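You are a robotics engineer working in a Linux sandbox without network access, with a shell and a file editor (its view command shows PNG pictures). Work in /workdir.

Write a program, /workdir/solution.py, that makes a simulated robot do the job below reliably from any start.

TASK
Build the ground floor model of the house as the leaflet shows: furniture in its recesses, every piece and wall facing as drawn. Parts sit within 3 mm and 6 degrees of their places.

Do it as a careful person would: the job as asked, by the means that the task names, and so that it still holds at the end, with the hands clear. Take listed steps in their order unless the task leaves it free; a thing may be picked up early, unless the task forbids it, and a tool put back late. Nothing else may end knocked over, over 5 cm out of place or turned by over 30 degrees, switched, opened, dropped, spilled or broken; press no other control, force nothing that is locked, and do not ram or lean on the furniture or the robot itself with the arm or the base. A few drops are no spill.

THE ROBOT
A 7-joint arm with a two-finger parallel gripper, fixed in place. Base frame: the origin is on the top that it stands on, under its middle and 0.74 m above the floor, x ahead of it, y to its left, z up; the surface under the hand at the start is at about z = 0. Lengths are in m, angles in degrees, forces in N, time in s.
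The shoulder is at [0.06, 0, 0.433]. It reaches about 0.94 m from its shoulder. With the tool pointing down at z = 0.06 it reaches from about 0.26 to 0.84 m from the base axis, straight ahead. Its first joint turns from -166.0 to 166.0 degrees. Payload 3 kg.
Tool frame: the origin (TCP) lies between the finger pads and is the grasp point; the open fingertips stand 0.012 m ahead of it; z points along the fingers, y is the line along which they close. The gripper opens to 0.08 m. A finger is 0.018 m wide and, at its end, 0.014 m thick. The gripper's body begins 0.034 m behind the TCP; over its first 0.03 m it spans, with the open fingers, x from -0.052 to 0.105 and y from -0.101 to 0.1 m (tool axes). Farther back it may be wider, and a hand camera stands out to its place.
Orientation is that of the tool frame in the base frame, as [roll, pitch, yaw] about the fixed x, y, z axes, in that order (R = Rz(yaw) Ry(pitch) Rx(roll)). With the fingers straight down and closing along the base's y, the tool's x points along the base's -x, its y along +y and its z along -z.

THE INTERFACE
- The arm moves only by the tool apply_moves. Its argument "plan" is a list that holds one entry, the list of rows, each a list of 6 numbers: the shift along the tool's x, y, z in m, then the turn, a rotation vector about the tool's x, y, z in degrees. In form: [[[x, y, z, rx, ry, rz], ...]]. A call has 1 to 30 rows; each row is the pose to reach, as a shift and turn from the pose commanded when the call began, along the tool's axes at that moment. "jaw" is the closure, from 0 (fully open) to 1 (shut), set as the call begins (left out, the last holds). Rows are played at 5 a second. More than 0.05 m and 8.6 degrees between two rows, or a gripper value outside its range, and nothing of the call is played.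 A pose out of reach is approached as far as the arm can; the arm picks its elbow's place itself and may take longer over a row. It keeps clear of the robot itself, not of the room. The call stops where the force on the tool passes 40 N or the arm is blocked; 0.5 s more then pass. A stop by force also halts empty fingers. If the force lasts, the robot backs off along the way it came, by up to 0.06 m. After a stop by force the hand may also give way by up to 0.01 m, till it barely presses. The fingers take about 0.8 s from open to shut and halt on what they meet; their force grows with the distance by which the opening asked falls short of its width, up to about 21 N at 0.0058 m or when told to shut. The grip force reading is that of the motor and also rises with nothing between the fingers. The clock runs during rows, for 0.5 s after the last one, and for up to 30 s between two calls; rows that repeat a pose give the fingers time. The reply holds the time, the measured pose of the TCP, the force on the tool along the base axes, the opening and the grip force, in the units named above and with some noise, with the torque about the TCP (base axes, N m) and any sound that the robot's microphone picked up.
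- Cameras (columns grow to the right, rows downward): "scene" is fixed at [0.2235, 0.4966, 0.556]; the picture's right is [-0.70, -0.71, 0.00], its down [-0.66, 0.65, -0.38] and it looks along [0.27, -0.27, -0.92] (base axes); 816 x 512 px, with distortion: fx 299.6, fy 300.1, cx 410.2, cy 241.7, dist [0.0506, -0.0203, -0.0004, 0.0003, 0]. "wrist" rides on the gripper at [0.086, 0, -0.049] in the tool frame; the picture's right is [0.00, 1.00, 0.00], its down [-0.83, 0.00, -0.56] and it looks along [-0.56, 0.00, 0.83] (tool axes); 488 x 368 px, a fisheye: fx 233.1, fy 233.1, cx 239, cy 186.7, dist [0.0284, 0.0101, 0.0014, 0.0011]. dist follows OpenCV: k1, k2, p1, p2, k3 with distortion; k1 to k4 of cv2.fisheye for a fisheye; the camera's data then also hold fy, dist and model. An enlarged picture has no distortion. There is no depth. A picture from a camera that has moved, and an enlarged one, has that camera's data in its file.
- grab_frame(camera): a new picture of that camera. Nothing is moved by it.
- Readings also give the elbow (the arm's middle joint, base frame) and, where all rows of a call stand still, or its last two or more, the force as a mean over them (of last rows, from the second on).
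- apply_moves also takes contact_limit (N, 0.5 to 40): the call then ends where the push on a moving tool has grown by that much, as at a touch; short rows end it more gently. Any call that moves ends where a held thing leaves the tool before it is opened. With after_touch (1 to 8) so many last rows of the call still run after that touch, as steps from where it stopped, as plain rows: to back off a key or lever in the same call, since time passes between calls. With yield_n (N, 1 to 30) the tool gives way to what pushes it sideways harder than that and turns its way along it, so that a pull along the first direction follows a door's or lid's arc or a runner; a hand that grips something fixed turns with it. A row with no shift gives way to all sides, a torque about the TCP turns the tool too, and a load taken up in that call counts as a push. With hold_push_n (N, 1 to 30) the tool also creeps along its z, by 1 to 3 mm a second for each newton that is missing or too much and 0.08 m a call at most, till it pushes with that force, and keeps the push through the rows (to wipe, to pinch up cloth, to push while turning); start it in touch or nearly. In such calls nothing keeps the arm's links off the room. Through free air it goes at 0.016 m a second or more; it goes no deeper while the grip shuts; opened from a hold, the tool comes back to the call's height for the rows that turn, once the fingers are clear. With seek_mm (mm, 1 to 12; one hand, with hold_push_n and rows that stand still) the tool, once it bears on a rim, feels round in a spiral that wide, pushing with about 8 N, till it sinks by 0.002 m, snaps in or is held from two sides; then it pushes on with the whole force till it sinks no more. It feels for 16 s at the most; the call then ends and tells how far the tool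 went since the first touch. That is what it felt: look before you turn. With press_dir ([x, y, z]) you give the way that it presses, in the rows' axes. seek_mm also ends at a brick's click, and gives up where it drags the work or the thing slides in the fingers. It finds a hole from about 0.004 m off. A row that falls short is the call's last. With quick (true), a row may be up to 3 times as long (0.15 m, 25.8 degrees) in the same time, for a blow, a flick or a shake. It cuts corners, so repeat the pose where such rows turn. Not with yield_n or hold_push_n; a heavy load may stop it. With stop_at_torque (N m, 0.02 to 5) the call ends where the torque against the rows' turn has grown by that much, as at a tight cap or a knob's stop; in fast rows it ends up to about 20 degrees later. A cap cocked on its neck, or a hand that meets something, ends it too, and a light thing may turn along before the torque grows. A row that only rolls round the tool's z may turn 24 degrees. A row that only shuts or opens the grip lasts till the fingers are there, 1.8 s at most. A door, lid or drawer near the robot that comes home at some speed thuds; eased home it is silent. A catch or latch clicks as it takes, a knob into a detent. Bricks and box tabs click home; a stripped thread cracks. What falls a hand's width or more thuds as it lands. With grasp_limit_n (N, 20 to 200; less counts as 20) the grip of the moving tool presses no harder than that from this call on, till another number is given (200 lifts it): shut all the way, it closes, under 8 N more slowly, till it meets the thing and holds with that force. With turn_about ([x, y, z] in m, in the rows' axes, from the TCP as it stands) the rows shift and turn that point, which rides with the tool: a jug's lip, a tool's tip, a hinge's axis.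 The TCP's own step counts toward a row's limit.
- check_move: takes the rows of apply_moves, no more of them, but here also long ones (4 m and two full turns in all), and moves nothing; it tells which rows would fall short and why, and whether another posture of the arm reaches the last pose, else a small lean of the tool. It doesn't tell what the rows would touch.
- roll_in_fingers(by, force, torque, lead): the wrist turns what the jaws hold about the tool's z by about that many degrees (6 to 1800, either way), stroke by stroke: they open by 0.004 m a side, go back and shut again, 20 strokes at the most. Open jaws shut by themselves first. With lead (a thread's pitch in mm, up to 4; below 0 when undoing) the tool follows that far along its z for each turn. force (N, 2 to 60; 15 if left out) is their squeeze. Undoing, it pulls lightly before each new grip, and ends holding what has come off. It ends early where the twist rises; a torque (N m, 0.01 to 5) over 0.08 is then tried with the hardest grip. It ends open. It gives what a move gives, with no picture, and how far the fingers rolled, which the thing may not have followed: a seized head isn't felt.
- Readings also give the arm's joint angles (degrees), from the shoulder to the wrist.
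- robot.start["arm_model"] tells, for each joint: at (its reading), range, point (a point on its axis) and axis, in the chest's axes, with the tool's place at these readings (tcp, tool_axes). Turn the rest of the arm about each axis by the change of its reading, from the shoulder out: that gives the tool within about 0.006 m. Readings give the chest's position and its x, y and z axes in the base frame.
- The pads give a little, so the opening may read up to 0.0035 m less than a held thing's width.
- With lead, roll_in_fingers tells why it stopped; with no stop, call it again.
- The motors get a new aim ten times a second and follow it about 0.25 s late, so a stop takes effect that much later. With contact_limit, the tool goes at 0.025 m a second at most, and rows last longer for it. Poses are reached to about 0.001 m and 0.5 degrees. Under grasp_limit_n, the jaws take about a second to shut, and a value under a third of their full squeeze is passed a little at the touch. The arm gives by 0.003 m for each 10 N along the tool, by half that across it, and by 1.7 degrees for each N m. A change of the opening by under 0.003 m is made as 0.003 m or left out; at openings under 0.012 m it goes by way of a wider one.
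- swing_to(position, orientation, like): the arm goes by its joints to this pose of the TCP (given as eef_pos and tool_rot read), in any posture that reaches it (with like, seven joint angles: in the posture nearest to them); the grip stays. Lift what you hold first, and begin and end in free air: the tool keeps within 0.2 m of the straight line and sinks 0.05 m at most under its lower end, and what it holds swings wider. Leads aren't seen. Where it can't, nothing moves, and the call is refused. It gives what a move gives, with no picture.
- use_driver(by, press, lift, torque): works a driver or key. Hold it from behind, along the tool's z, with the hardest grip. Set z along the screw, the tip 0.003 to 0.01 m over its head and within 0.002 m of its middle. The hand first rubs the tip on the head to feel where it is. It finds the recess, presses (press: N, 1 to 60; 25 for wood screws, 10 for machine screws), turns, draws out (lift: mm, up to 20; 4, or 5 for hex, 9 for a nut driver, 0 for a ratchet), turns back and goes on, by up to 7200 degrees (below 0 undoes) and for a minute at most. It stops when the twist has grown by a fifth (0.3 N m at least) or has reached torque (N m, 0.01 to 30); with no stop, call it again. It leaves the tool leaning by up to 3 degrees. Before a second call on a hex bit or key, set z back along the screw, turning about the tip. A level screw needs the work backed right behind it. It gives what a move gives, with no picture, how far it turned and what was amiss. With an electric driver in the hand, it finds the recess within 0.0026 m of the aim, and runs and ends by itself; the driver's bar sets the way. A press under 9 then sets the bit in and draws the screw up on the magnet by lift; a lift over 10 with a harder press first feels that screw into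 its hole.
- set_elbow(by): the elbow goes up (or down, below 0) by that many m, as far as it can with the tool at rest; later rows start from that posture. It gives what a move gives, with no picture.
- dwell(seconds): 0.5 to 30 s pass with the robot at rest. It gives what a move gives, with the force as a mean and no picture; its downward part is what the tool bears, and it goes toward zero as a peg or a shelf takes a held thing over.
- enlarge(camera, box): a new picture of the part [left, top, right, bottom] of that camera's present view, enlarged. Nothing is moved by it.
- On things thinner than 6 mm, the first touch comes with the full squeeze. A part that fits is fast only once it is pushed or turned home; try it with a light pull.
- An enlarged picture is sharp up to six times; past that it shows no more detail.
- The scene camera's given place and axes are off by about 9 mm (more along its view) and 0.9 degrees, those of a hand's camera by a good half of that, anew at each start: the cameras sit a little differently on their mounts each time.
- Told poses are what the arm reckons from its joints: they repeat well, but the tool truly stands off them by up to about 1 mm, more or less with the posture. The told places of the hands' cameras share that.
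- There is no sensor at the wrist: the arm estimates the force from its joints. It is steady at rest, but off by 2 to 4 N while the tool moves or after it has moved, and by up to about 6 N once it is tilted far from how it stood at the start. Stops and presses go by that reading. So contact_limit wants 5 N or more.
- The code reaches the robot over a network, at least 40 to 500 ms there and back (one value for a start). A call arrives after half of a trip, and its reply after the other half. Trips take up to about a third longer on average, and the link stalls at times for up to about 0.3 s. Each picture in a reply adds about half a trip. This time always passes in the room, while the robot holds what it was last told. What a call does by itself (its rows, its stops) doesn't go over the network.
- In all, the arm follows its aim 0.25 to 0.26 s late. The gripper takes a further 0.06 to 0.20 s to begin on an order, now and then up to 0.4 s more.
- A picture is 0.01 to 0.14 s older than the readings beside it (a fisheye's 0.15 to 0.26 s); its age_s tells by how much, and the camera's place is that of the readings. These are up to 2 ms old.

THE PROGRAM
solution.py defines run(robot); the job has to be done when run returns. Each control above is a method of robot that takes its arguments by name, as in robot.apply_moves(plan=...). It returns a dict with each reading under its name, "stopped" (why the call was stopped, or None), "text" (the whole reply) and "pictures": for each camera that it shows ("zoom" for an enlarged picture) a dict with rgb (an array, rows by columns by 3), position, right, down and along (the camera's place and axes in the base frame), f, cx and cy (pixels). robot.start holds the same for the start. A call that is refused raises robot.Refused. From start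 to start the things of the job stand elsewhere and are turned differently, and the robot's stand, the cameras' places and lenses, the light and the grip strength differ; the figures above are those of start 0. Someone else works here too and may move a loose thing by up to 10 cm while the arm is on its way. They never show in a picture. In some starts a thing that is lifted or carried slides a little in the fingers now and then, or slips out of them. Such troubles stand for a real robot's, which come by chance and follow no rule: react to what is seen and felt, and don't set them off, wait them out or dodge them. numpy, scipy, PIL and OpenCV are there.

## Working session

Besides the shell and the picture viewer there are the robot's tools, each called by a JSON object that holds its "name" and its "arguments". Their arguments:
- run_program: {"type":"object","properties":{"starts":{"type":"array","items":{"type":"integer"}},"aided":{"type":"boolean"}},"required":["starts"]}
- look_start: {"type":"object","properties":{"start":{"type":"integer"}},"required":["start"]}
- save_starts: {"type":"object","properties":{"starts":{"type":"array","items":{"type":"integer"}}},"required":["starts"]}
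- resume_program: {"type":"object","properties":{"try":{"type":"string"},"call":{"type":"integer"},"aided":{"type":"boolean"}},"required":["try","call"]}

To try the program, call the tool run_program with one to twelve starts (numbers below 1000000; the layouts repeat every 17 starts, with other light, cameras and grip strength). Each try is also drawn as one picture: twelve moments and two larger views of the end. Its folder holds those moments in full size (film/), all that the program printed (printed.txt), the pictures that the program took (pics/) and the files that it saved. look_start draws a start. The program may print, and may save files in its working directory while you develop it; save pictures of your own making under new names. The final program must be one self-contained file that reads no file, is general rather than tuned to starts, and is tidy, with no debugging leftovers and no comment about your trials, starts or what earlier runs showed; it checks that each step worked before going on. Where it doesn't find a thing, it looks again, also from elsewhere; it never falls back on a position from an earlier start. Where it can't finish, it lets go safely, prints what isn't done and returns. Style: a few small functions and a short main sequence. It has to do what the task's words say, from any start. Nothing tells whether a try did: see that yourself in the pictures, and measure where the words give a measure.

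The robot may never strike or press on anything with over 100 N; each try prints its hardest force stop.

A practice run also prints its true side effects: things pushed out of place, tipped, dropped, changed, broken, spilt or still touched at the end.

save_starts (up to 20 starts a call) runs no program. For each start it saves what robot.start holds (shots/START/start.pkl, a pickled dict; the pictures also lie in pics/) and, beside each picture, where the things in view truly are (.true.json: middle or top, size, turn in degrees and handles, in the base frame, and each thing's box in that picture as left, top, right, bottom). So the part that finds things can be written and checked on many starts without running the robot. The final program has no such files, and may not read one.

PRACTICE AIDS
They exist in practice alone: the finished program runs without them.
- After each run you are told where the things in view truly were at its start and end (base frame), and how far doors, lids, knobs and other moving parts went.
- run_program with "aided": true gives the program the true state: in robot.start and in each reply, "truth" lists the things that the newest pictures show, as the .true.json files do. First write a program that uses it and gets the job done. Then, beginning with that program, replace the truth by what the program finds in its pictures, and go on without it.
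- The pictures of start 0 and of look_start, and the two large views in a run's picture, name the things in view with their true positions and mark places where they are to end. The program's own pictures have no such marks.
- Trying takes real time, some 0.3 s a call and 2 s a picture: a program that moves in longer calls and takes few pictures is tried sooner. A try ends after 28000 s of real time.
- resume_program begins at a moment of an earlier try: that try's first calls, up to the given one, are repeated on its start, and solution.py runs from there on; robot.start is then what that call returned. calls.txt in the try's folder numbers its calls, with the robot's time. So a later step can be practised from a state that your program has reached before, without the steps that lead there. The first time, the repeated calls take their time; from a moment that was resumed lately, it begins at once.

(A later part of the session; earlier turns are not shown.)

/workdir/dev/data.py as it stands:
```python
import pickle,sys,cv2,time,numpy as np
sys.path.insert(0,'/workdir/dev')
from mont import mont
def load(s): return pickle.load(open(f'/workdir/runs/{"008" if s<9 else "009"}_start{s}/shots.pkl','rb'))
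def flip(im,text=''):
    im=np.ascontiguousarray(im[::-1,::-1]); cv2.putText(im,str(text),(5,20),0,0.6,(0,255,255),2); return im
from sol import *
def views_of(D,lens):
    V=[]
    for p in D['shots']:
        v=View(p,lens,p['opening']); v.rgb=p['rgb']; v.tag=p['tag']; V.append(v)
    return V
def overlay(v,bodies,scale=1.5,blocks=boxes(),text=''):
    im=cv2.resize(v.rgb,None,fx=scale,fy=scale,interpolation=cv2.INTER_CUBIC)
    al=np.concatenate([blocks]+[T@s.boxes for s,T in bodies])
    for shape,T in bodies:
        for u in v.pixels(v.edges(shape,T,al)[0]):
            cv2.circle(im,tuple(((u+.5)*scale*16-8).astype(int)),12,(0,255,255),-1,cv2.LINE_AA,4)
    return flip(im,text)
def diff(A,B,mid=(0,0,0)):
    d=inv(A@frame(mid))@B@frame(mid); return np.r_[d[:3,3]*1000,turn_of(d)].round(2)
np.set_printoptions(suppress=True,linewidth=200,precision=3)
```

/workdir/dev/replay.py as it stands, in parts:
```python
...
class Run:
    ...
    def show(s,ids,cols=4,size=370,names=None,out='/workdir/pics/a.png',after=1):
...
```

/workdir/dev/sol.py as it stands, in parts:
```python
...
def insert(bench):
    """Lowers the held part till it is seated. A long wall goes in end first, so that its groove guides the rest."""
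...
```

```bash
cd /workdir && cat src/80*.py src/90*.py; cat dev/hook_log.py dev/replay.py dev/lg
```

```text
# ---------------------------------------------------------------- taking and placing

def close_up(bench, name, *poses):
    """A picture, from where the hand is, of the part in these poses."""
    shape = SHAPES[name]
    return bench.arm.picture(apply(np.array(poses) @ shape.hull[0], CUBE * (1 + 0.03 / shape.size)).reshape(-1, 3))


def approach(bench, name):
    """Brings the open hand before the part and measures its pose once more."""
    shape, grip, T, views = SHAPES[name], bench.plan.grip, bench.poses[name], bench.views.pop(name)
    openings = np.minimum(grip.opening + np.array([0.01, 0.005, 0]), 0.08)
    gaps = clearance(hands_at(np.array([T @ grip.pose] * 3), openings), np.r_[bench.obstacles(name)[1:], T @ shape.boxes], 0.004)
    bench.arm.grip(openings[(gaps > gaps.max() - 1e-5).argmax()])
    if not bench.travel(frame(bench.plan.way_in) @ T @ grip.pose):
        raise Trouble('there is no way to it')
    view, blocks = close_up(bench, name, T), bench.blocks(name)
    seen, quality = fit(shape, T, [view], blocks, (14, 10, 7, 5, 3, 2), (2, 2, 2, 2, 2, 2))
    due, found = apply(np.array([T, seen]), grip.middle[None])[:, 0] - view.eye
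    if quality < 0.25 or norm(np.cross(unit(due), found)) > 0.004:
        raise Trouble('it has moved')
    bench.poses[name] = fit(shape, T, [view, *views], blocks, (7, 5, 3, 2), (1, 1, 1, 1, 1, 1))[0]


def take(bench, name):
    """Grips the part as planned and lifts it clear."""
    approach(bench, name)
    arm, grip, before, opening = bench.arm, bench.plan.grip, bench.arm.pose, bench.arm.opening
    arm.move(bench.poses[name] @ grip.pose, step=0.005, contact_limit=8)
    off = inv(bench.poses[name] @ grip.pose) @ arm.pose
    if norm(off[:3, 3]) < 0.003:
        arm.grip(0)
        bench.taken.add(name)
    if name not in bench.taken or abs(arm.opening - grip.width) > 0.0045:
        arm.grip(opening)
        arm.move(before, step=0.008)
        raise Trouble('the fingers did not get round it')
    bench.held, bench.hold = name, inv(grip.pose @ frame(off[:3, 3] * [1, 0, 1], turn_of(off) * [0, 1, 0]))
    if not arm.move([raised(arm.pose, 0.011 if 'wall' in name else 0.003), frame(bench.plan.way_up) @ arm.pose], step=0.008):
        raise Trouble('it did not come free')


def sight(bench):
    """Measures, in one picture, how the part sits in the fingers and, if it is to go into the house, where the base is."""
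    arm, name, shape, final = bench.arm, bench.held, SHAPES[bench.held], bench.plan.final
    if arm.opening < SHUT:
        raise Trouble('the hand is empty')
    view, blocks = close_up(bench, name, arm.pose @ bench.hold, bench.poses['base'] @ bench.plan.goal), bench.blocks(name)
    give = np.r_[1, 1, 1, np.where(abs(bench.hold[1, :3]) > 0.7, 1, 0.3)]
    T, quality = fit(shape, arm.pose @ bench.hold, [view], blocks, (14, 10, 7, 5, 3, 2, 2), give)
    if quality < 0.45:
        slides = combined(frame(grid([-0.005, 0, 0.005], [0], [0, 0.005, 0.01])), turned('y', np.arange(-24, 25, 8)))
        T, quality = max((fit(shape, G, [view], blocks, (14, 10, 7, 5, 3, 2, 2), 3 * give) for G in arm.pose @ slides @ bench.hold),
                         key=lambda found: found[1])
    if quality > 0.25:
        bench.hold = inv(arm.pose) @ T
    elif final:
        raise Trouble('it has slid in the fingers')
    if final:
        T, quality = fit(SHAPES['base'], level(bench.poses['base']), [view], bench.blocks('base'), (10, 7, 5, 3, 2, 2), (3, 3, 0.1, 0.02, 0.02, 1))
        if quality < 0.2:
            raise Trouble('the base has moved')
        bench.move_base(T)


def over_goal(bench, height, lean=0):
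    """The tool's pose that has the held part this high over its goal, with one end lowered by this angle."""
    return raised(bench.poses['base'] @ bench.plan.goal @ turned('y', lean), height) @ inv(bench.hold)


def come_down(bench, goal):
    if not bench.arm.move(goal, step=0.005, contact_limit=7):
        raise Trouble('it met something on the way down')


def steer(bench, goal, point):
    """Comes down to this pose, again if need be, till that point of the held part is right over its mark."""
    arm, tip = bench.arm, apply(bench.hold, point)
    come_down(bench, raised(goal, 0.002))
    for allowed in (0.3, 0.35, 0.4, 0.5):
        way = frame(apply(goal, tip) - apply(arm.pose, tip))
        arm.move([raised(way @ arm.pose, 0.003), way @ arm.pose])
        if norm((apply(goal, tip) - apply(arm.pose, tip))[:2]) < allowed * MM:
            return


def insert(bench):
    """Lowers the held part till it is seated. A long wall goes in end first, so that its groove guides the rest."""
    arm, name = bench.arm, bench.held
    depth = 0.028 if name in RACKS['cross board'] else SHAPES['base'].size[2] - PLACES[name][2, 3]
    end = np.sign((inv(bench.hold) @ CAMERA)[0, 3]) * (name in RACKS['long board'])
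    lean, foot, dip = 1.5 * end, np.array([0.113 * end, 0, 0]), 0.003 * abs(end)
    for attempt in range(5):
        come_down(bench, over_goal(bench, depth + dip + 0.005, lean))
        sight(bench)
        aside = frame(RANDOM.uniform(-0.3, 0.3, 3) * [1, 1, 0] * min(attempt, 2) * MM)
        steer(bench, aside @ over_goal(bench, depth + dip + 0.002, lean), foot)
        leaning = raised(arm.pose, over_goal(bench, dip + depth / 2, lean)[2, 3] - arm.pose[2, 3])
        straight = raised(leaning @ bench.hold @ turned('y', -lean), -dip) @ inv(bench.hold)
        arm.move([leaning, straight, raised(straight, -depth / 2 - 0.002)], step=0.0015, contact_limit=6)
        if arm.pose[2, 3] < over_goal(bench, min(depth / 2, 0.0035) + 0.0007)[2, 3]:
            return
        arm.move(raised(arm.pose, 0.008), step=0.004)
    raise Trouble('it does not go in')


def set_down(bench):
    """Lowers the held part till it bears on the table."""
    if bench.arm.move(over_goal(bench, 0.015), step=0.005, contact_limit=7):
        sight(bench)
        bench.arm.move([over_goal(bench, 0.006), over_goal(bench, -0.006)], step=0.0015, contact_limit=6)


def put(bench):
    """Brings the held part to its goal, lets go and draws back."""
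    arm, plan = bench.arm, bench.plan
    if not bench.travel(over_goal(bench, HOVER)):
        raise Trouble('there is no way to its place')
    sight(bench)
    (insert if plan.final else set_down)(bench)
    if arm.opening < SHUT:
        raise Trouble('the hand is empty')
    bench.fallen.discard(bench.held)
    bench.poses[bench.held], bench.held = bench.poses['base'] @ plan.goal, None
    arm.grip(max(plan.grip.opening, arm.opening + 0.007))
    arm.move([frame(plan.way_out * share) @ arm.pose for share in (0.1, 0.2, 0.3, 0.4, 0.7, 1)])


def is_seated(bench, name, views):
    """Whether these pictures show the part in its place; if so, it counts as placed."""
    shape, T = SHAPES[name], bench.poses[name]
    bench.placed.discard(name)
    if norm(T[:3, 3] - (bench.poses['base'] @ PLACES[name])[:3, 3]) > 0.02:
        return False
    base = fit(SHAPES['base'], bench.poses['base'], views, bench.blocks('base'), (7, 5, 3, 2, 2), (3, 3, 0.5, 0.1, 0.1, 1))[0]
    T, quality = fit(shape, T, views, bench.blocks(name), (10, 7, 5, 3, 2, 2), (2, 2, 2, 2, 2, 2))
    off = inv(twins(name, base @ PLACES[name])) @ T
    if quality > 0.3 and ((norm(off[:, :3, 3], axis=1) < 0.0025) & (norm(turn_of(off), axis=1) < 3)).any():
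        bench.poses[name] = bench.poses['base'] @ PLACES[name]
        bench.views.pop(name, None)
        bench.placed.add(name)
    return name in bench.placed


# ---------------------------------------------------------------- the job

def locate(bench, name):
    """Makes sure that there are close pictures of the part, wherever it now is."""
    if name in bench.poses and name not in bench.views:
        place = apply(bench.poses[name], SHAPES[name].middle)
        if not inspect(bench, name):
            find_again(bench, name, place)
    if name not in bench.views:
        survey(bench)
    if name not in bench.views and not (name in bench.poses and inspect(bench, name)):
        bench.tries[name] += 4
        raise Trouble('it is not to be found')


def review(bench):
    """Looks the house over; a part that does not show in its place no longer counts as placed."""
    views = []
    for steepness in (85, 65):
        views.append(bench.look(apply(bench.poses['base'], 0.03 * UP), 0.15, 0.3, None, steepness, unlike=views))
    T, quality = fit(SHAPES['base'], bench.poses['base'], views, bench.blocks('base'), (20, 12, 7, 5, 3, 2), (5, 5, 0.5, 0.1, 0.1, 2))
    if quality > 0.25:
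        bench.move_base(T)
    else:
        find_base(bench)
    for name in sorted(bench.placed):
        is_seated(bench, name, views)


def empty_hand(bench):
    """After a step that did not work: sets the held part on the table or, if it has slipped out, finds it."""
    arm, name = bench.arm, bench.held
    if arm.opening > SHUT:
        arm.move(raised(arm.pose, max(0, 0.1 - (arm.pose @ bench.hold)[2, 3])), step=0.008)
        plan_to_park(bench)
        put(bench)
    else:
        print(f'{name}: it has slipped out of the fingers')
        bench.held = None
        bench.fallen.add(name)
        find_again(bench, name, arm.pose[:3, 3])


def make_room(bench, name):
    """Stands the nearest loose part somewhere else."""
    hull = (bench.poses[name] @ SHAPES[name].hull)[None]
    gap, other = min([(clearance(hull, bench.poses[other] @ SHAPES[other].hull, 0.1)[0], other)
                      for other in missing(bench) if other != name and other in bench.poses], default=(1, None))
    if gap < 0.07:
        locate(bench, other)
        bench.plan = best_plan(bench, other, bench.poses[other], grips_of(other), parking_places(bench, other, RESTS[0]))
    if not bench.plan.grip:
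        raise Trouble('there is no way to take hold of it')
    take(bench, other)
    put(bench)


def install(bench, name):
    """One go at the part: it ends in its place, or where it can be taken better."""
    locate(bench, name)
    if is_seated(bench, name, bench.views[name]):
        return
    bench.plan = plan_for(bench, name)
    if not bench.plan.grip:
        del bench.views[name]
        return make_room(bench, name)
    take(bench, name)
    put(bench)
    if bench.plan.final:
        is_seated(bench, name, [close_up(bench, name, bench.poses[name])])


def missing(bench):
    return [name for name in PLACES if name not in bench.placed]


def build(bench):
    """Puts the parts in, in the leaflet's order. The house is looked over after any mishap, and at the end."""
    doubt = False
    while todo := missing(bench):
        name = bench.held or todo[0]
        if bench.tries[name] > 12:
            raise Trouble(f'the {name} could not be put in')
        try:
            if bench.held:
                empty_hand(bench)
                doubt = True
            else:
                install(bench, name)
            if doubt and not bench.fallen or not missing(bench):
                review(bench)
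                doubt = False
        except (Trouble, bench.arm.robot.Refused) as why:
            print(f'{name}: {why}')
        bench.tries[name] += 1


def let_go(arm):
    """Lowers what the hand holds till it bears on something, opens the hand and draws back."""
    arm.move(raised(arm.pose, -arm.pose[2, 3]), step=0.005, contact_limit=6)
    arm.grip(arm.opening + 0.01)
    arm.move(arm.pose @ frame((0, 0, -0.08)), step=0.01)


def run(robot):
    bench = Bench(robot)
    try:
        survey(bench)
        build(bench)
    except Trouble as why:
        print(f'Stopped: {why}')
        if bench.held:
            let_go(bench.arm)
    print('Not in place: ' + ', '.join(missing(bench)) if missing(bench) else 'The ground floor is built.')


# ======== development hook
import pickle, time, sys, traceback, re, resource
np.set_printoptions(suppress=True, linewidth=200, precision=2)
LOG = dict(views=[], events=[])
_G = globals(); _B = [None]; _TR = [None]; _F = open('log.txt', 'w')
def log(*a): print(*a, file=_F, flush=True)
def dd(A, B):
    d = inv(A) @ B; return np.r_[d[:3, 3] * 1000, turn_of(d)].round(1)
def _name(shape): return next((n for n, s in SHAPES.items() if s is shape), 'rack')
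_vi = View.__init__
def _view(self, picture, lens, opening):
    _vi(self, picture, lens, opening); self.id = len(LOG['views'])
    p = dict(picture); p['rgb'] = cv2.imencode('.jpg', picture['rgb'][..., ::-1], [1, 97])[1]; b = _B[0]
    LOG['views'].append(dict(picture=p, opening=opening, mount=lens.mount.copy(), cast=lens.cast.copy(), poses=dict(b.poses), held=b.held, hold=b.hold, plan=b.plan and b.plan.grip and tuple(b.plan._replace(grip=tuple(b.plan.grip))), placed=set(b.placed), fallen=set(b.fallen), taken=set(b.taken), truth=_TR[0], why=sys._getframe(3).f_code.co_name))
View.__init__ = _view
_bi = Bench.__init__
def _bench(self, robot): _B[0] = self; _bi(self, robot)
Bench.__init__ = _bench
def wrap(name, after=None, before=None):
    f = _G[name]
    def g(*a, **k):
        if before: before(*a, **k)
        t = time.process_time()
        try: r = f(*a, **k)
        except Trouble as e:
            log('  !!', name, e); raise
        if after: after(r, time.process_time() - t, *a, **k)
        return r
    _G[name] = g
def _fit(r, t, shape, T, views, *a, **k):
    who = sys._getframe(2).f_code.co_name
    if who in ('approach', 'sight', 'is_seated', 'review'): log('    fit', who, _name(shape), 'v', [v.id for v in views], 'q %.2f' % r[1], dd(T, r[0]))
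wrap('fit', _fit)
wrap('recognise', lambda r, t, b, n, v: log('  recognise', n, [x.id for x in v], '%.2f %.2f' % r[1:], (apply(r[0], SHAPES[n].middle) * 1000).round(1), 'yaw %.1f tilt %.1f' % (heading_of(r[0]), np.degrees(np.arccos(min(1, r[0][2, 2]))))))
wrap('find_large', lambda r, t, s, *a: log('  large', _name(s), None if r is None else ((r[:3, 3] * 1000).round(1), round(heading_of(r), 1))))
wrap('calibrate', lambda r, t, b, v: log('  mount', dd(np.eye(4), b.arm.lens.mount), 'cast', b.arm.lens.cast, 'base', dd(np.eye(4), b.poses['base'])))
def _tilt(T): return round(np.degrees(np.arccos(np.clip(-T[2, 2], -1, 1))))
wrap('plan_for', lambda p, t, b, n: log('  plan', n, 'NONE') if not p.grip else log('  plan', n, 'final' if p.final else 'PARK', 'c%.1f' % p.cost, 'tilt', _tilt(b.poses[n] @ p.grip.pose), _tilt(b.poses['base'] @ p.goal @ p.grip.pose), 'w%.1f o%.1f a%d' % (p.grip.width * 1e3, p.grip.opening * 1e3, p.grip.area * 1e6), (p.grip.pose[:3, 3] * 1e3).round(), 'in', (p.way_in * 1e3).round(), 'up', (p.way_up * 1e3).round(), '%.0fs' % t))
wrap('install', lambda r, t, b, n: log('==', n, r, 'cpu %.0f' % t), lambda b, n: log('>>', n, 'call', _N[0], 'real %.0f' % (time.time() - _T0)))
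wrap('is_seated', lambda r, t, b, n, v: log('  seated', r) if n in b.taken else None)
wrap('steer', lambda r, t, b, g, p: log('    steer', dd(g @ b.hold @ frame(p), b.arm.pose @ b.hold @ frame(p))))
for _n in ('take', 'put', 'locate', 'survey', 'empty_hand', 'make_room'): wrap(_n)
wrap('review', lambda r, t, b: log('  review: missing', missing(b)))
wrap('find_again', lambda r, t, b, n, p: log('  find_again', n, r, (p * 1e3).round(), 'cpu %.0f' % t))
_N = [0]; _T0 = time.time(); CAP = 2400
class Spy:
    def __init__(self, robot): self.r = robot; self.start = robot.start; self.Refused = robot.Refused
    def __getattr__(self, n):
        f = getattr(self.r, n)
        def g(**k):
            if time.time() - _T0 > CAP: raise RuntimeError('dev time cap')
            r = f(**k); _N[0] += 1; b = _B[0]; _TR[0] = r.get('truth', _TR[0])
            if n not in ('enlarge', 'check_move'):
                opts = {a: v for a, v in k.items() if a not in ('plan', 'position', 'orientation', 'like')}
                tail = ' '.join(l for l in r['text'].split('\n') if not re.match(r'(time|eef_pos|tool_rot|force|mean force|ft_torque|grip_width|finger_force|joint|elbow|chest)', l)).replace('the force on the tool changed by as much as was asked; the commanded pose now lies on the row\'s line, as far along as the tool got', 'touch').strip(); odd = r.get('stopped') or tail
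                if odd or (n == 'apply_moves' and opts):
                    rel = dd(b.poses['base'] @ b.plan.goal, reading(r) @ b.arm.trim @ b.hold) if b.held else ''
                    log('    #%d' % _N[0], n, opts, 'F', r.get('force'), 'w%.1f' % (r['grip_width'] * 1e3), rel, tail[:90], '' if tail else r.get('stopped') or '')
                LOG['events'].append((_N[0], n, opts, r['text']))
            return r
        return g
_run = run
def run(robot):
    t = time.time()
    try: _run(Spy(robot))
    except Exception: log(traceback.format_exc()); print(traceback.format_exc()[-600:])
    finally:
        log('real %.0f cpu %.0f mem %d' % (time.time() - t, time.process_time(), resource.getrusage(0).ru_maxrss // 1024))
        pickle.dump(LOG, open('log.pkl', 'wb'))
import sys,re,glob; sys.path.insert(0,'/workdir/dev')
from data import *
import sol
class Rb: pass
class Run:
    def __init__(s,name):
        s.dir=sorted(glob.glob(f'/workdir/runs/{name}*'))[-1]; s.L=pickle.load(open(s.dir+'/log.pkl','rb')); s.V=s.L['views']; s.text=open(s.dir+'/log.txt').read()
        s.start=int(s.dir.split('start')[1].split('_')[0])
    def lens(s,k):
        L=Lens(); L.mount=s.V[k]['mount']; L.cast=s.V[k]['cast']; return L
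    def view(s,k,lens=None):
        e=s.V[k]; p=dict(e['picture']); p['rgb']=np.ascontiguousarray(cv2.imdecode(p['rgb'],1)[...,::-1]); v=View(p,lens or s.lens(k),e['opening']); v.rgb=p['rgb']; v.id=k; return v
    def bench(s,k):
        r=Rb(); r.start=pickle.load(open(f'/workdir/shots/{s.start%17}/start.pkl','rb')); B=Bench(r); e=s.V[k]
        B.poses=dict(e['poses']); B.held=e['held']; B.hold=e['hold']; B.placed=set(e['placed']); B.fallen=set(e.get('fallen',())); B.taken=set(e.get('taken',())); B.arm.lens=s.lens(k); B.arm.opening=e['opening']
        p=e['picture']; T=frame(p['position']); T[:3,:3]=np.c_[p['right'],p['down'],p['along']]; B.arm.pose=T@inv(CAMERA)
        if e['plan']: B.plan=Plan(*e['plan']); B.plan=B.plan._replace(grip=Grip(*B.plan.grip))
        return B
    def show(s,ids,cols=4,size=370,names=None,out='/workdir/pics/a.png',after=1):
        ims=[]
        for k in ids:
            v=s.view(k); e=s.V[min(k+after,len(s.V)-1)]; P=dict(e['poses']); h=s.V[k]['held']
            if h and e['held']==h: P[h]=v.told@inv(CAMERA)@e['hold']
            ims.append(cv2.resize(overlay(v,[(SHAPES[n],T) for n,T in P.items() if names is None or n in names],1.5,text=f"{k} {s.V[k]['why']}"),(size,size),interpolation=cv2.INTER_AREA))
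        ims+=[ims[0]*0]*(-len(ims)%cols)
        cv2.imwrite(out,np.vstack([np.hstack(ims[i:i+cols]) for i in range(0,len(ims),cols)])[...,::-1])
#!/bin/bash
# short log
grep -v "fit \|steer\|'jaw'\|large" /workdir/runs/$1/log.txt | cut -c1-${2:-170}
```

```bash
cd /workdir && ls runs | tail -8; dev/lg 018_start24 150 | head -150
```

```text
017_start0
017_start10
017_start3
018_start18
018_start24
018_start25
018_start29
018_start47
  mount [ 0.1 -3.8  3.6 -0.  -0.1 -0.1] cast [4.78 0.25 0.38] base [370.3 287.    0.3   0.   -0.  -88.9]
  recognise table [12, 13] 0.33 0.03 [188.7  88.7  15.6] yaw 84.8 tilt 0.2
  recognise table [12, 13, 14] 0.35 0.02 [188.7  88.8  15.7] yaw 84.8 tilt 0.2
  recognise staircase [15, 16] 0.47 0.27 [782.6 147.5  13.2] yaw 174.9 tilt 90.0
  recognise sofa [17, 18] 0.44 0.29 [663.  154.3  20.4] yaw -138.6 tilt 17.2
  recognise kitchen [19, 20] 0.50 0.33 [ 98.  230.4  25.2] yaw -179.9 tilt 0.4
  recognise cabinet [21, 22] 0.38 0.29 [590.4 104.3  29.7] yaw 6.8 tilt 0.1
>> sofa call 89 real 307
  plan sofa final c4.3 tilt 17 0 w48.0 o55.0 a263 [ 0.  2. 24.] in [ 10. -11.  48.] up [ 0.  0. 50.] 6s
    #93 apply_moves {'contact_limit': 8} F [0.1, 0.0, 0.6] w65.0   
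    #98 apply_moves {'contact_limit': 7} F [-0.1, -0.7, -0.5] w47.5 [ 0.2  0.   9.2  0.2 -0.1  0. ]  
    #100 apply_moves {'contact_limit': 7} F [-0.3, -0.5, 0.5] w47.5 [ 0.1  0.5  8.   0.  -0.1 -0. ]  
    #105 apply_moves {'contact_limit': 6} F [0.1, -0.4, 0.5] w47.5 [ 0.   0.5  1.2  0.  -0.1 -0. ] stopped in row 7: touch 
  seated True
== sofa None cpu 7
>> table call 108 real 346
  plan table PARK c14.7 tilt 45 45 w56.0 o63.0 a104 [ 0. -2. 29.] in [35. -3. 35.] up [ 0.  0. 50.] 21s
    #114 apply_moves {'contact_limit': 8} F [1.1, -1.3, 2.3] w72.5   
    #121 apply_moves {'contact_limit': 7} F [0.5, -0.9, 2.3] w55.5 [-0.2 -0.5 15.1  0.1  0.1 -0.3]  
    #123 apply_moves {'contact_limit': 6} F [1.4, -1.7, 3.4] w55.5 [-0.2 -0.3  1.8  0.   0.1 -0.2] stopped in row 13: touch 
== table None cpu 21
>> table call 125 real 415
  recognise table [30, 31] 0.42 0.02 [456.2  22.4  15.5] yaw -92.4 tilt 0.1
  seated False
  plan table final c6.3 tilt 0 0 w30.0 o37.0 a72 [ 2.  0. 27.] in [ 0. -0. 50.] up [ 0.  0. 50.] 1s
    #138 apply_moves {'contact_limit': 8} F [0.8, 0.4, -0.2] w47.5   
    #143 apply_moves {'contact_limit': 7} F [0.5, -0.4, 0.3] w29.0 [ 0.1 -0.2  8.8  0.1  0.3  0.2]  
    #145 apply_moves {'contact_limit': 7} F [-0.8, -0.8, 1.5] w29.0 [ 0.3  0.3  8.6 -0.1 -0.3 -0.2]  
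    #147 apply_moves {'contact_limit': 6} F [-0.3, -1.4, 1.0] w29.0 [-0.2  0.1  0.8 -0.1 -0.3 -0.2] stopped in row 7: touch 
  seated True
== table None cpu 5
>> cabinet call 150 real 459
  plan cabinet final c2.1 tilt 0 0 w12.8 o19.8 a312 [ 0.  0. 49.] in [-0. -0. 50.] up [ 0.  0. 50.] 6s
    #157 apply_moves {'contact_limit': 8} F [-0.4, 0.4, 0.9] w30.0   
    #165 apply_moves {'contact_limit': 7} F [0.6, -0.6, 1.0] w12.5 [ 0.   0.2  9.   0.  -0.2  0. ]  
    #167 apply_moves {'contact_limit': 7} F [0.8, -0.7, 0.5] w12.5 [-0.4  0.4  8.2  0.2  0.4 -0.1]  
    #170 apply_moves {'contact_limit': 6} F [-1.3, -0.8, -0.3] w12.5 [-0.   0.2  4.9  0.2  0.4 -0.1] stopped in row 3: touch 
    #172 apply_moves {'contact_limit': 7} F [1.1, -0.1, -0.2] w12.5 [ 0.   0.   8.9 -0.  -0.  -0.1]  
    #174 apply_moves {'contact_limit': 7} F [0.5, 0.0, 0.2] w12.5 [-0.1  0.2  8.1 -0.  -0.1  0. ]  
    #176 apply_moves {'contact_limit': 6} F [-0.2, -0.4, 1.4] w12.5 [-0.1 -0.1  5.  -0.  -0.2  0. ] stopped in row 3: touch 
    #178 apply_moves {'contact_limit': 7} F [0.4, 1.1, -1.3] w12.5 [-0.2  0.1  9.8 -0.  -0.1  0. ]  
    #180 apply_moves {'contact_limit': 7} F [-0.1, -0.5, 0.5] w12.5 [0.3 0.2 7.5 0.2 0.2 0. ]  
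    #182 apply_moves {'contact_limit': 6} F [-0.2, -0.4, 0.7] w12.5 [0.3 0.2 4.7 0.2 0.2 0. ] stopped in row 3: touch 
    #184 apply_moves {'contact_limit': 7} F [0.3, -0.6, -1.0] w12.5 [-0.2 -1.   9.8 -0.3  0.4  0. ]  
    #186 apply_moves {'contact_limit': 7} F [0.1, -0.7, -0.7] w12.5 [ 1.4  1.3  7.6 -0.1 -0.6 -0. ]  
    #190 apply_moves {'contact_limit': 6} F [-0.7, -0.8, 1.1] w12.5 [-0.2  0.8  5.  -0.1 -0.6 -0. ] stopped in row 3: touch 
    #192 apply_moves {'contact_limit': 7} F [-1.0, -0.5, 1.1] w12.5 [-0.3 -0.3  8.5  0.2  0.2 -0. ]  
    #194 apply_moves {'contact_limit': 7} F [-0.3, -0.9, 0.7] w12.5 [-0.3  0.6  8.6  0.2  0.2  0.1]  
    #196 apply_moves {'contact_limit': 6} F [-0.6, -0.4, 1.0] w12.5 [-0.3  0.1  4.8  0.2  0.2  0.1] stopped in row 3: touch 
  !! put it does not go in
  !! install it does not go in
    #204 apply_moves {'contact_limit': 7} F [-0.5, 0.2, 0.3] w12.5 [ 0.  -0.2 15.3 -0.2  0.1 -0.2]  
    #206 apply_moves {'contact_limit': 6} F [-0.2, 0.1, 0.2] w12.5 [ 0.6  0.1  1.8 -0.2 -0.   0.2] stopped in row 12: touch 
  seated True
  seated True
  review: missing ['cabinet', 'kitchen', 'staircase', 'lounge wall', 'spine wall', 'front door wall', 'kitchen wall', 'patio door wall', 'gable wall']
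>> cabinet call 214 real 566
  recognise cabinet [47, 48] 0.44 0.31 [533.7   1.3  29.7] yaw -32.0 tilt 0.1
  seated False
  plan cabinet final c2.6 tilt 0 0 w12.8 o19.8 a312 [ 0.  0. 47.] in [-0. -0. 50.] up [ 0.  0. 50.] 1s
    #225 apply_moves {'contact_limit': 8} F [-0.2, -0.6, 0.1] w29.5   
    #230 apply_moves {'contact_limit': 7} F [-0.6, 0.1, 1.1] w12.5 [ 0.  -0.3  9.5  0.1  0.1  0.2]  
    #232 apply_moves {'contact_limit': 7} F [-0.4, -0.4, 0.0] w12.5 [-0.4  0.4  8.3 -0.2 -0.1 -0.4]  
    #235 apply_moves {'contact_limit': 6} F [-0.8, -0.3, 0.2] w12.5 [-0.1  0.   1.3 -0.2 -0.1 -0.4] stopped in row 7: touch 
  seated True
== cabinet None cpu 4
>> kitchen call 238 real 616
  plan kitchen final c8.6 tilt 22 23 w68.0 o75.0 a272 [ 0.  0. 28.] in [-0. 19. 46.] up [ 0.  0. 50.] 11s
  !! take it has moved
  !! install it has moved
>> kitchen call 241 real 640
  recognise kitchen [54, 55] 0.46 0.26 [ 97.8 230.5  25.1] yaw -180.0 tilt 0.3
  plan kitchen final c8.9 tilt 22 23 w68.0 o75.0 a272 [ 0.  0. 28.] in [-0. 19. 46.] up [ 0.  0. 50.] 3s
  !! take it has moved
  !! install it has moved
>> kitchen call 255 real 670
  recognise kitchen [57, 58] 0.44 0.24 [ 97.7 230.5  24.6] yaw 180.0 tilt 0.3
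  plan kitchen final c9.1 tilt 22 23 w68.0 o75.0 a239 [ 0.  0. 30.] in [-0. 19. 46.] up [ 0.  0. 50.] 4s
  !! take it has moved
  !! install it has moved
>> kitchen call 267 real 696
  recognise kitchen [60, 61] 0.46 0.25 [ 97.8 230.5  24.9] yaw 180.0 tilt 0.3
  plan kitchen final c9.7 tilt 22 23 w68.0 o75.0 a272 [ 0.  0. 28.] in [-0. 19. 46.] up [ 0.  0. 50.] 3s
  !! take it has moved
  !! install it has moved
>> kitchen call 279 real 723
  recognise kitchen [63, 64] 0.44 0.25 [ 97.7 230.6  24.9] yaw 180.0 tilt 0.3
  plan kitchen final c9.4 tilt 22 23 w68.0 o75.0 a239 [ 0.  0. 30.] in [-0. 19. 46.] up [ 0.  0. 50.] 3s
  !! take it has moved
  !! install it has moved
>> kitchen call 291 real 751
  recognise kitchen [66, 67] 0.48 0.27 [ 97.8 230.4  25.1] yaw -179.9 tilt 0.3
  plan kitchen final c9.9 tilt 23 23 w68.0 o75.0 a252 [ 0.  2. 28.] in [-0. 19. 46.] up [ 6.  8. 49.] 4s
  !! take it has moved
  !! install it has moved
>> kitchen call 303 real 780
  recognise kitchen [69, 70] 0.42 0.25 [ 97.9 230.3  25.1] yaw 179.9 tilt 0.6
  plan kitchen final c9.3 tilt 22 23 w68.0 o75.0 a272 [ 0.  0. 28.] in [-0. 19. 46.] up [ 0.  0. 50.] 3s
  !! take it has moved
  !! install it has moved
>> kitchen call 315 real 806
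  recognise kitchen [72, 73] 0.44 0.24 [ 97.6 230.5  24.9] yaw 180.0 tilt 0.3
  plan kitchen final c8.9 tilt 22 23 w68.0 o75.0 a272 [ 0.  0. 28.] in [-0. 19. 46.] up [ 0.  0. 50.] 3s
  !! take it has moved
  !! install it has moved
>> kitchen call 327 real 832
  recognise kitchen [75, 76] 0.44 0.25 [ 97.6 230.4  24.8] yaw 180.0 tilt 0.2
  plan kitchen final c9.4 tilt 22 23 w68.0 o75.0 a239 [ 0.  0. 30.] in [-0. 19. 46.] up [ 0.  0. 50.] 3s
  !! take it has moved
  !! install it has moved
>> kitchen call 339 real 860
  recognise kitchen [78, 79] 0.38 0.22 [ 97.6 230.3  24.9] yaw 179.8 tilt 0.5
  plan kitchen final c9.1 tilt 22 23 w68.0 o75.0 a272 [ 0.  0. 28.] in [-0. 19. 46.] up [ 0.  0. 50.] 3s
  !! take it has moved
  !! install it has moved
>> kitchen call 351 real 889
  recognise kitchen [81, 82] 0.41 0.24 [ 97.7 230.5  24.7] yaw 179.9 tilt 0.3
  plan kitchen final c9.2 tilt 22 23 w68.0 o75.0 a252 [ 0.  2. 28.] in [-0. 19. 46.] up [ 6.  8. 49.] 2s
  !! take it has moved
  !! install it has moved
>> kitchen call 363 real 919
  recognise kitchen [84, 85] 0.38 0.21 [ 97.7 230.4  25.2] yaw 179.8 tilt 0.7
  plan kitchen final c9.7 tilt 22 23 w68.0 o75.0 a208 [ 0. -2. 32.] in [-0. 19. 46.] up [ 0.  0. 50.] 3s
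  !! take it has moved
  !! install it has moved
>> kitchen call 375 real 952
  recognise kitchen [87, 88] 0.45 0.26 [ 97.4 230.3  24.9] yaw 180.0 tilt 0.2
  plan kitchen final c8.9 tilt 22 23 w68.0 o75.0 a239 [ 0.  0. 30.] in [-0. 19. 46.] up [ 0.  0. 50.] 2s
  !! take it has moved
  !! install it has moved
real 982 cpu 210 mem 602
```

```bash
cd /workdir && cat > /tmp/a.py <<'E'
import sys; sys.path.insert(0,'/workdir/dev')
from replay import *
R=Run('018_start24')
R.show([53,54,55,56,38,39,40,41],after=0)
E
python3 /tmp/a.py; grep -n "cabinet\|base" runs/018_start24/log.txt | sed -n 1,60p | cut -c1-140
```

```text
1:  large base (array([372.8, 288.6,   3.5]), np.float64(-89.0))
5:  mount [ 0.1 -3.8  3.6 -0.  -0.1 -0.1] cast [4.78 0.25 0.38] base [370.3 287.    0.3   0.   -0.  -88.9]
14:  recognise cabinet [21, 22] 0.38 0.29 [590.4 104.3  29.7] yaw 6.8 tilt 0.1
23:    fit sight base v [24] q 0.75 [-0.1  0.3  0.  -0.   0.   0. ]
26:    fit sight base v [25] q 0.72 [-0.1  0.   0.  -0.   0.   0. ]
31:    fit is_seated base v [26] q 0.71 [ 0. -0. -0. -0. -0. -0.]
58:    fit sight base v [33] q 0.73 [ 0.5 -0.3 -0.1  0.  -0.   0. ]
61:    fit sight base v [34] q 0.73 [-0.2 -0.1  0.   0.   0.  -0.1]
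66:    fit is_seated base v [35] q 0.71 [-0.2  0.  -0.2  0.   0.   0.1]
70:>> cabinet call 150 real 459
71:  plan cabinet final c2.1 tilt 0 0 w12.8 o19.8 a312 [ 0.  0. 49.] in [-0. -0. 50.] up [ 0.  0. 50.] 6s
73:    fit approach cabinet v [36] q 0.75 [-0.3  0.2 -0.1  0.1  0.4  0.1]
74:    fit approach cabinet v [36, 21, 22] q 0.72 [-0.1 -0.  -0.1 -0.1  0.1  0.1]
77:    fit sight cabinet v [37] q 0.68 [ 1.1 -0.4  0.6 -0.1 -0.9 -0. ]
78:    fit sight base v [37] q 0.72 [-0.1  0.4 -0.   0.  -0.   0. ]
80:    fit sight cabinet v [38] q 0.65 [ 0.1 -0.   0.3 -0.   0.  -0. ]
81:    fit sight base v [38] q 0.77 [-0.6 -0.5  0.   0.   0.   0.1]
86:    fit sight cabinet v [39] q 0.65 [0.1 0.  0.1 0.  0.  0. ]
87:    fit sight base v [39] q 0.80 [ 0.5  0.1 -0.  -0.  -0.  -0.1]
92:    fit sight cabinet v [40] q 0.69 [ 0.3  0.   0.1  0.  -0.1 -0. ]
93:    fit sight base v [40] q 0.80 [-0.3 -0.   0.   0.  -0.   0. ]
98:    fit sight cabinet v [41] q 0.65 [ 0.   0.  -0.2  0.   0.   0. ]
99:    fit sight base v [41] q 0.79 [-0.1  0.1  0.   0.  -0.   0. ]
104:    fit sight cabinet v [42] q 0.67 [ 0.1  0.   0.2  0.  -0.1  0. ]
105:    fit sight base v [42] q 0.80 [ 0.  0. -0. -0. -0. -0.]
111:    fit sight cabinet v [43] q 0.71 [-0.  -0.1 -0.1  0.  -0.2 -0. ]
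113:    fit sight cabinet v [44] q 0.67 [ 0.2  0.   0.  -0.  -0.1 -0. ]
116:    fit review base v [45, 46] q 0.79 [ 0.3  0.1 -0.6 -0.   0.   0.1]
117:    fit is_seated base v [45, 46] q 0.79 [-0.  -0.  -0.1 -0.   0.   0. ]
120:    fit is_seated base v [45, 46] q 0.79 [-0.  -0.  -0.1 -0.   0.   0. ]
123:  review: missing ['cabinet', 'kitchen', 'staircase', 'lounge wall', 'spine wall', 'front door wall', 'kitchen wall', 'patio door wall',
124:>> cabinet call 214 real 566
125:  recognise cabinet [47, 48] 0.44 0.31 [533.7   1.3  29.7] yaw -32.0 tilt 0.1
127:  plan cabinet final c2.6 tilt 0 0 w12.8 o19.8 a312 [ 0.  0. 47.] in [-0. -0. 50.] up [ 0.  0. 50.] 1s
129:    fit approach cabinet v [49] q 0.78 [-0.1 -0.   0.1 -0.   0.3 -0.2]
130:    fit approach cabinet v [49, 47, 48] q 0.80 [-0.  -0.   0.  -0.   0.  -0.1]
133:    fit sight cabinet v [50] q 0.84 [-0.4 -0.   0.   0.2  0.4  0. ]
134:    fit sight base v [50] q 0.74 [-0.4 -0.2  0.  -0.   0.  -0. ]
136:    fit sight cabinet v [51] q 0.82 [ 0.2  0.   0.2  0.   0.5 -0. ]
137:    fit sight base v [51] q 0.73 [-0.3  0.1  0.1  0.   0.   0.1]
142:    fit is_seated base v [52] q 0.72 [ 0.6 -0.1  0.   0.  -0.  -0.1]
143:    fit is_seated cabinet v [52] q 0.86 [ 0.5 -0.2  0.8  0.1  0.2 -0.3]
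145:== cabinet None cpu 4
```

View /workdir/pics/a.png

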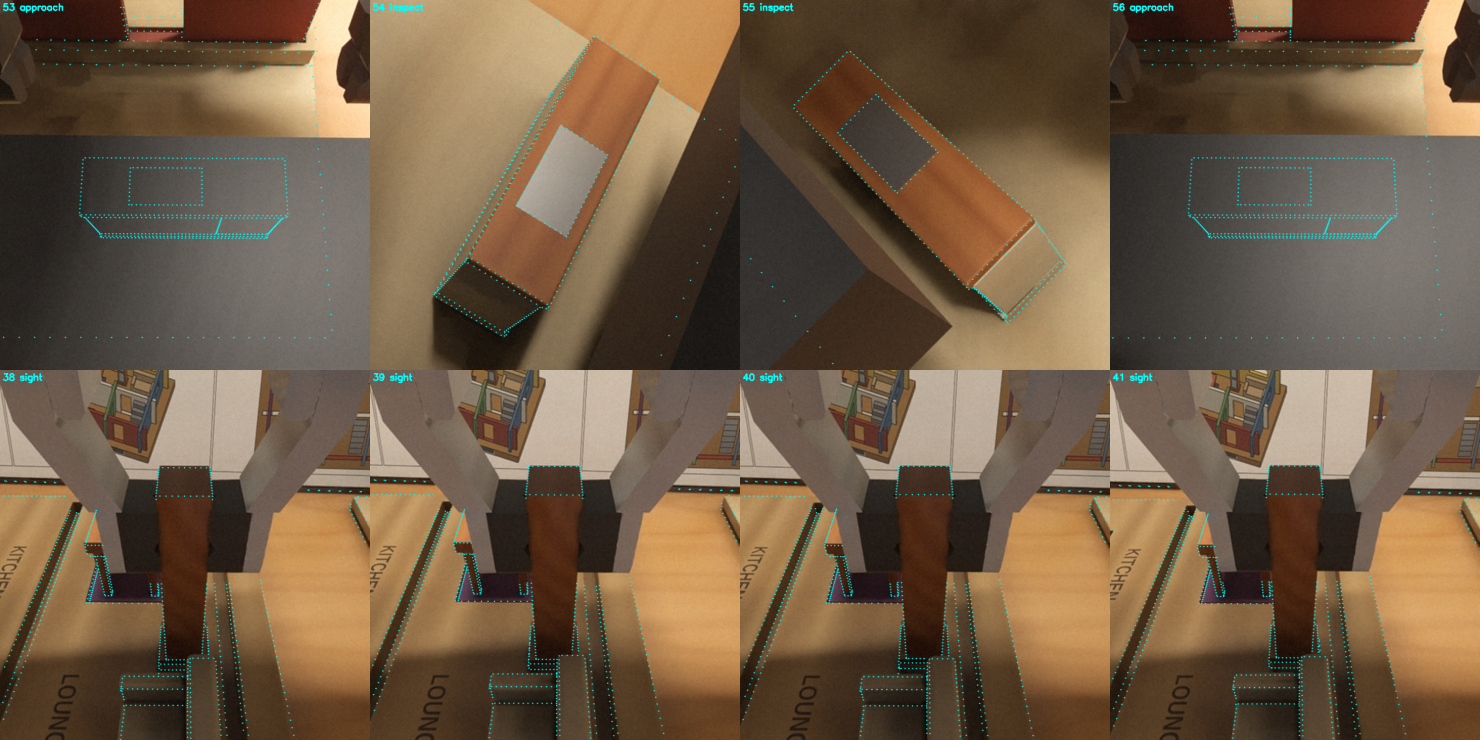

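```bash
cd /workdir && dev/lg 018_start18 140 | grep -v "contact_limit': 7" | sed -n 7,100p
```

```text
>> sofa call 80 real 305
  plan sofa PARK c32.3 tilt 30 30 w28.0 o68.0 a38 [-18.  -0.  20.] in [25.  1. 43.] up [25.  3. 43.] 22s
    #84 apply_moves {'contact_limit': 8} F [0.3, 0.2, 1.1] w80.1   
    #94 apply_moves {'contact_limit': 6} F [0.1, 0.9, -1.7] w27.5 [ 0.9  0.6  6.4  0.   0.1 -0.2] stopped in row 10: touch 
== sofa None cpu 26
>> sofa call 96 real 373
  recognise sofa [25, 26] 0.36 0.25 [379.6 324.   17.6] yaw -143.9 tilt 0.4
  seated False
  plan sofa final c3.4 tilt 0 0 w48.0 o55.0 a288 [ 0.  2. 22.] in [ 0. -0. 50.] up [ 0.  0. 50.] 1s
    #105 apply_moves {'contact_limit': 8} F [-1.0, -0.2, -1.1] w64.5   
    #118 apply_moves {'contact_limit': 6} F [-0.8, -0.6, -1.1] w47.7 [ 0.3 -0.2  1.6 -0.2  0.1 -0. ] stopped in row 6: touch 
  seated True
== sofa None cpu 5
>> table call 121 real 423
  plan table final c10.1 tilt 7 8 w30.0 o37.0 a80 [ 4.  0. 37.] in [-6. -2. 50.] up [ 0.  0. 50.] 12s
    #128 apply_moves {'contact_limit': 8} F [0.2, 0.5, -1.0] w46.6   
    #141 apply_moves {'contact_limit': 6} F [-0.7, 0.3, -0.2] w29.0 [ 0.2 -0.1  0.7 -0.4 -0.   0. ] stopped in row 8: touch 
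  seated True
== table None cpu 13
>> cabinet call 144 real 487
  plan cabinet final c6.4 tilt 8 7 w12.8 o19.8 a320 [ 0.  0. 33.] in [ 26. -12.  41.] up [38. 16. 29.] 8s
    #149 apply_moves {'contact_limit': 8} F [0.1, -1.6, -1.2] w29.9  stopped in row 4: touch 
  !! take the fingers did not get round it
  !! install the fingers did not get round it
>> cabinet call 151 real 508
  recognise cabinet [36, 37] 0.39 0.20 [269.2 -90.2  37.6] yaw -28.8 tilt 0.2
  plan cabinet final c6.5 tilt 8 7 w12.8 o19.8 a320 [ 0.  0. 35.] in [ 26. -12.  41.] up [38. 16. 29.] 2s
    #161 apply_moves {'contact_limit': 8} F [0.0, -0.8, -0.4] w30.1  stopped in row 4: touch 
  !! take the fingers did not get round it
  !! install the fingers did not get round it
>> cabinet call 163 real 529
  recognise cabinet [39, 40] 0.39 0.21 [268.9 -90.4  38. ] yaw -28.8 tilt 0.4
  plan cabinet final c6.5 tilt 8 7 w12.8 o19.8 a320 [ 0.  0. 33.] in [ 26. -12.  41.] up [38. 16. 29.] 1s
    #173 apply_moves {'contact_limit': 8} F [-1.1, -0.3, -1.2] w29.9  stopped in row 3: touch 
  !! take the fingers did not get round it
  !! install the fingers did not get round it
>> cabinet call 175 real 551
  recognise cabinet [42, 43] 0.37 0.22 [269.1 -90.2  37.5] yaw -28.7 tilt 0.3
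  plan cabinet final c6.6 tilt 7 7 w12.8 o19.8 a320 [ 0.  0. 33.] in [ 26. -12.  41.] up [38. 16. 29.] 2s
    #185 apply_moves {'contact_limit': 8} F [-0.2, -1.2, 1.6] w29.9  stopped in row 3: touch 
  !! take the fingers did not get round it
  !! install the fingers did not get round it
>> cabinet call 187 real 579
  recognise cabinet [45, 46] 0.37 0.21 [268.9 -90.   37.4] yaw -28.8 tilt 0.2
  plan cabinet final c6.6 tilt 8 7 w12.8 o19.8 a320 [ 0.  0. 37.] in [ 26. -12.  41.] up [38. 16. 29.] 2s
    #197 apply_moves {'contact_limit': 8} F [-0.9, -0.7, 1.4] w30.1  stopped in row 4: touch 
  !! take the fingers did not get round it
  !! install the fingers did not get round it
>> cabinet call 199 real 605
  recognise cabinet [48, 49] 0.37 0.20 [268.9 -90.1  37.5] yaw -29.3 tilt 0.1
  plan cabinet final c7.1 tilt 8 7 w12.8 o19.8 a320 [ 0.  0. 43.] in [ 26. -12.  41.] up [38. 16. 29.] 3s
    #209 apply_moves {'contact_limit': 8} F [0.3, -0.7, -0.9] w29.9   
    #219 apply_moves {'contact_limit': 6} F [-1.6, -0.5, 0.6] w12.5 [ 0.1 -0.1  0.8 -0.2  0.1 -0.1] stopped in row 7: touch 
  seated True
== cabinet None cpu 6
>> kitchen call 222 real 662
  plan kitchen final c2.1 tilt 1 0 w20.0 o27.0 a359 [ 0.  0. 24.] in [ 0.  0. 50.] up [ 0.  0. 50.] 8s
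    #228 apply_moves {'contact_limit': 8} F [0.2, -0.8, 0.7] w36.5   
    #243 apply_moves {'contact_limit': 6} F [-0.1, -0.1, 0.2] w18.5 [-0.  -0.4  0.9  0.1 -0.1  0.1] stopped in row 7: touch 
  seated True
== kitchen None cpu 9
>> staircase call 246 real 725
  plan staircase final c11.8 tilt 23 23 w26.0 o33.0 a336 [ 0. 12. 32.] in [ -1. -19.  46.] up [-16.   7.  47.] 18s
    #251 apply_moves {'contact_limit': 8} F [-0.7, -1.6, -0.4] w42.5   
    #253 apply_moves {} F [-0.3, -2.4, -2.0] w25.7 [143.4 -75.9  28.7  -0.5  -0.4 -53.4] out of reach, approached as far as the arm can: row
  !! take it did not come free
  !! install it did not come free
    #254 apply_moves {} F [-0.2, -2.3, -1.9] w25.7 [143.4 -75.8  28.7  -0.5  -0.4 -53.5] out of reach, approached as far as the arm can: row
    #260 apply_moves {'contact_limit': 6} F [-1.1, -1.3, -1.0] w25.7 [-0.7  0.1  1.   0.   0.3  0.1] stopped in row 12: touch 
  seated True
  seated True
  seated True
  seated True
  review: missing ['staircase', 'lounge wall', 'spine wall', 'front door wall', 'kitchen wall', 'patio door wall', 'gable wall']
>> staircase call 268 real 811
  recognise staircase [63, 64] 0.35 0.23 [376.8 335.4  26.5] yaw -43.5 tilt 0.7
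  recognise staircase [63, 64, 65] 0.31 0.18 [376.8 335.4  26.4] yaw -43.9 tilt 0.3
  seated False
  plan staircase final c3.5 tilt 0 0 w26.0 o33.0 a320 [ 0.  0. 24.] in [ 0.  0. 50.] up [ 0.  0. 50.] 1s
    #281 apply_moves {'contact_limit': 8} F [-0.7, -1.8, -0.5] w42.9   
    #292 apply_moves {'contact_limit': 6} F [2.1, -1.5, 0.4] w25.7 [-0.   0.2  2.2 -0.1 -0.2 -0.1] stopped in row 6: touch 
  seated True
== staircase None cpu 9
>> lounge wall call 295 real 890
  recognise lounge wall [70, 71] 0.44 0.39 [751.8 237.3  39.3] yaw -158.2 tilt 6.6
  plan lounge wall final c6.1 tilt 7 0 w6.0 o13.0 a296 [42.  0. 56.] in [ 2. -5. 50.] up [-19.  32.  34.] 19s
    #307 apply_moves {'contact_limit': 8} F [-0.3, -0.6, -0.6] w22.7   
    #316 apply_moves {'contact_limit': 6} F [-1.5, -2.2, 0.6] w5.7 [ 0.6  0.6  4.6  0.1  0.7 -0.1] stopped in row 9: touch 
  seated False
== lounge wall None cpu 22
>> lounge wall call 319 real 994
  recognise lounge wall [76, 77] 0.40 0.35 [548.6  48.8  46.3] yaw -130.4 tilt 1.7
  seated False
  plan lounge wall final c6.1 tilt 2 0 w6.0 o13.0 a296 [42.  0. 56.] in [-1. -1. 50.] up [ 0.  0. 50.] 2s
```

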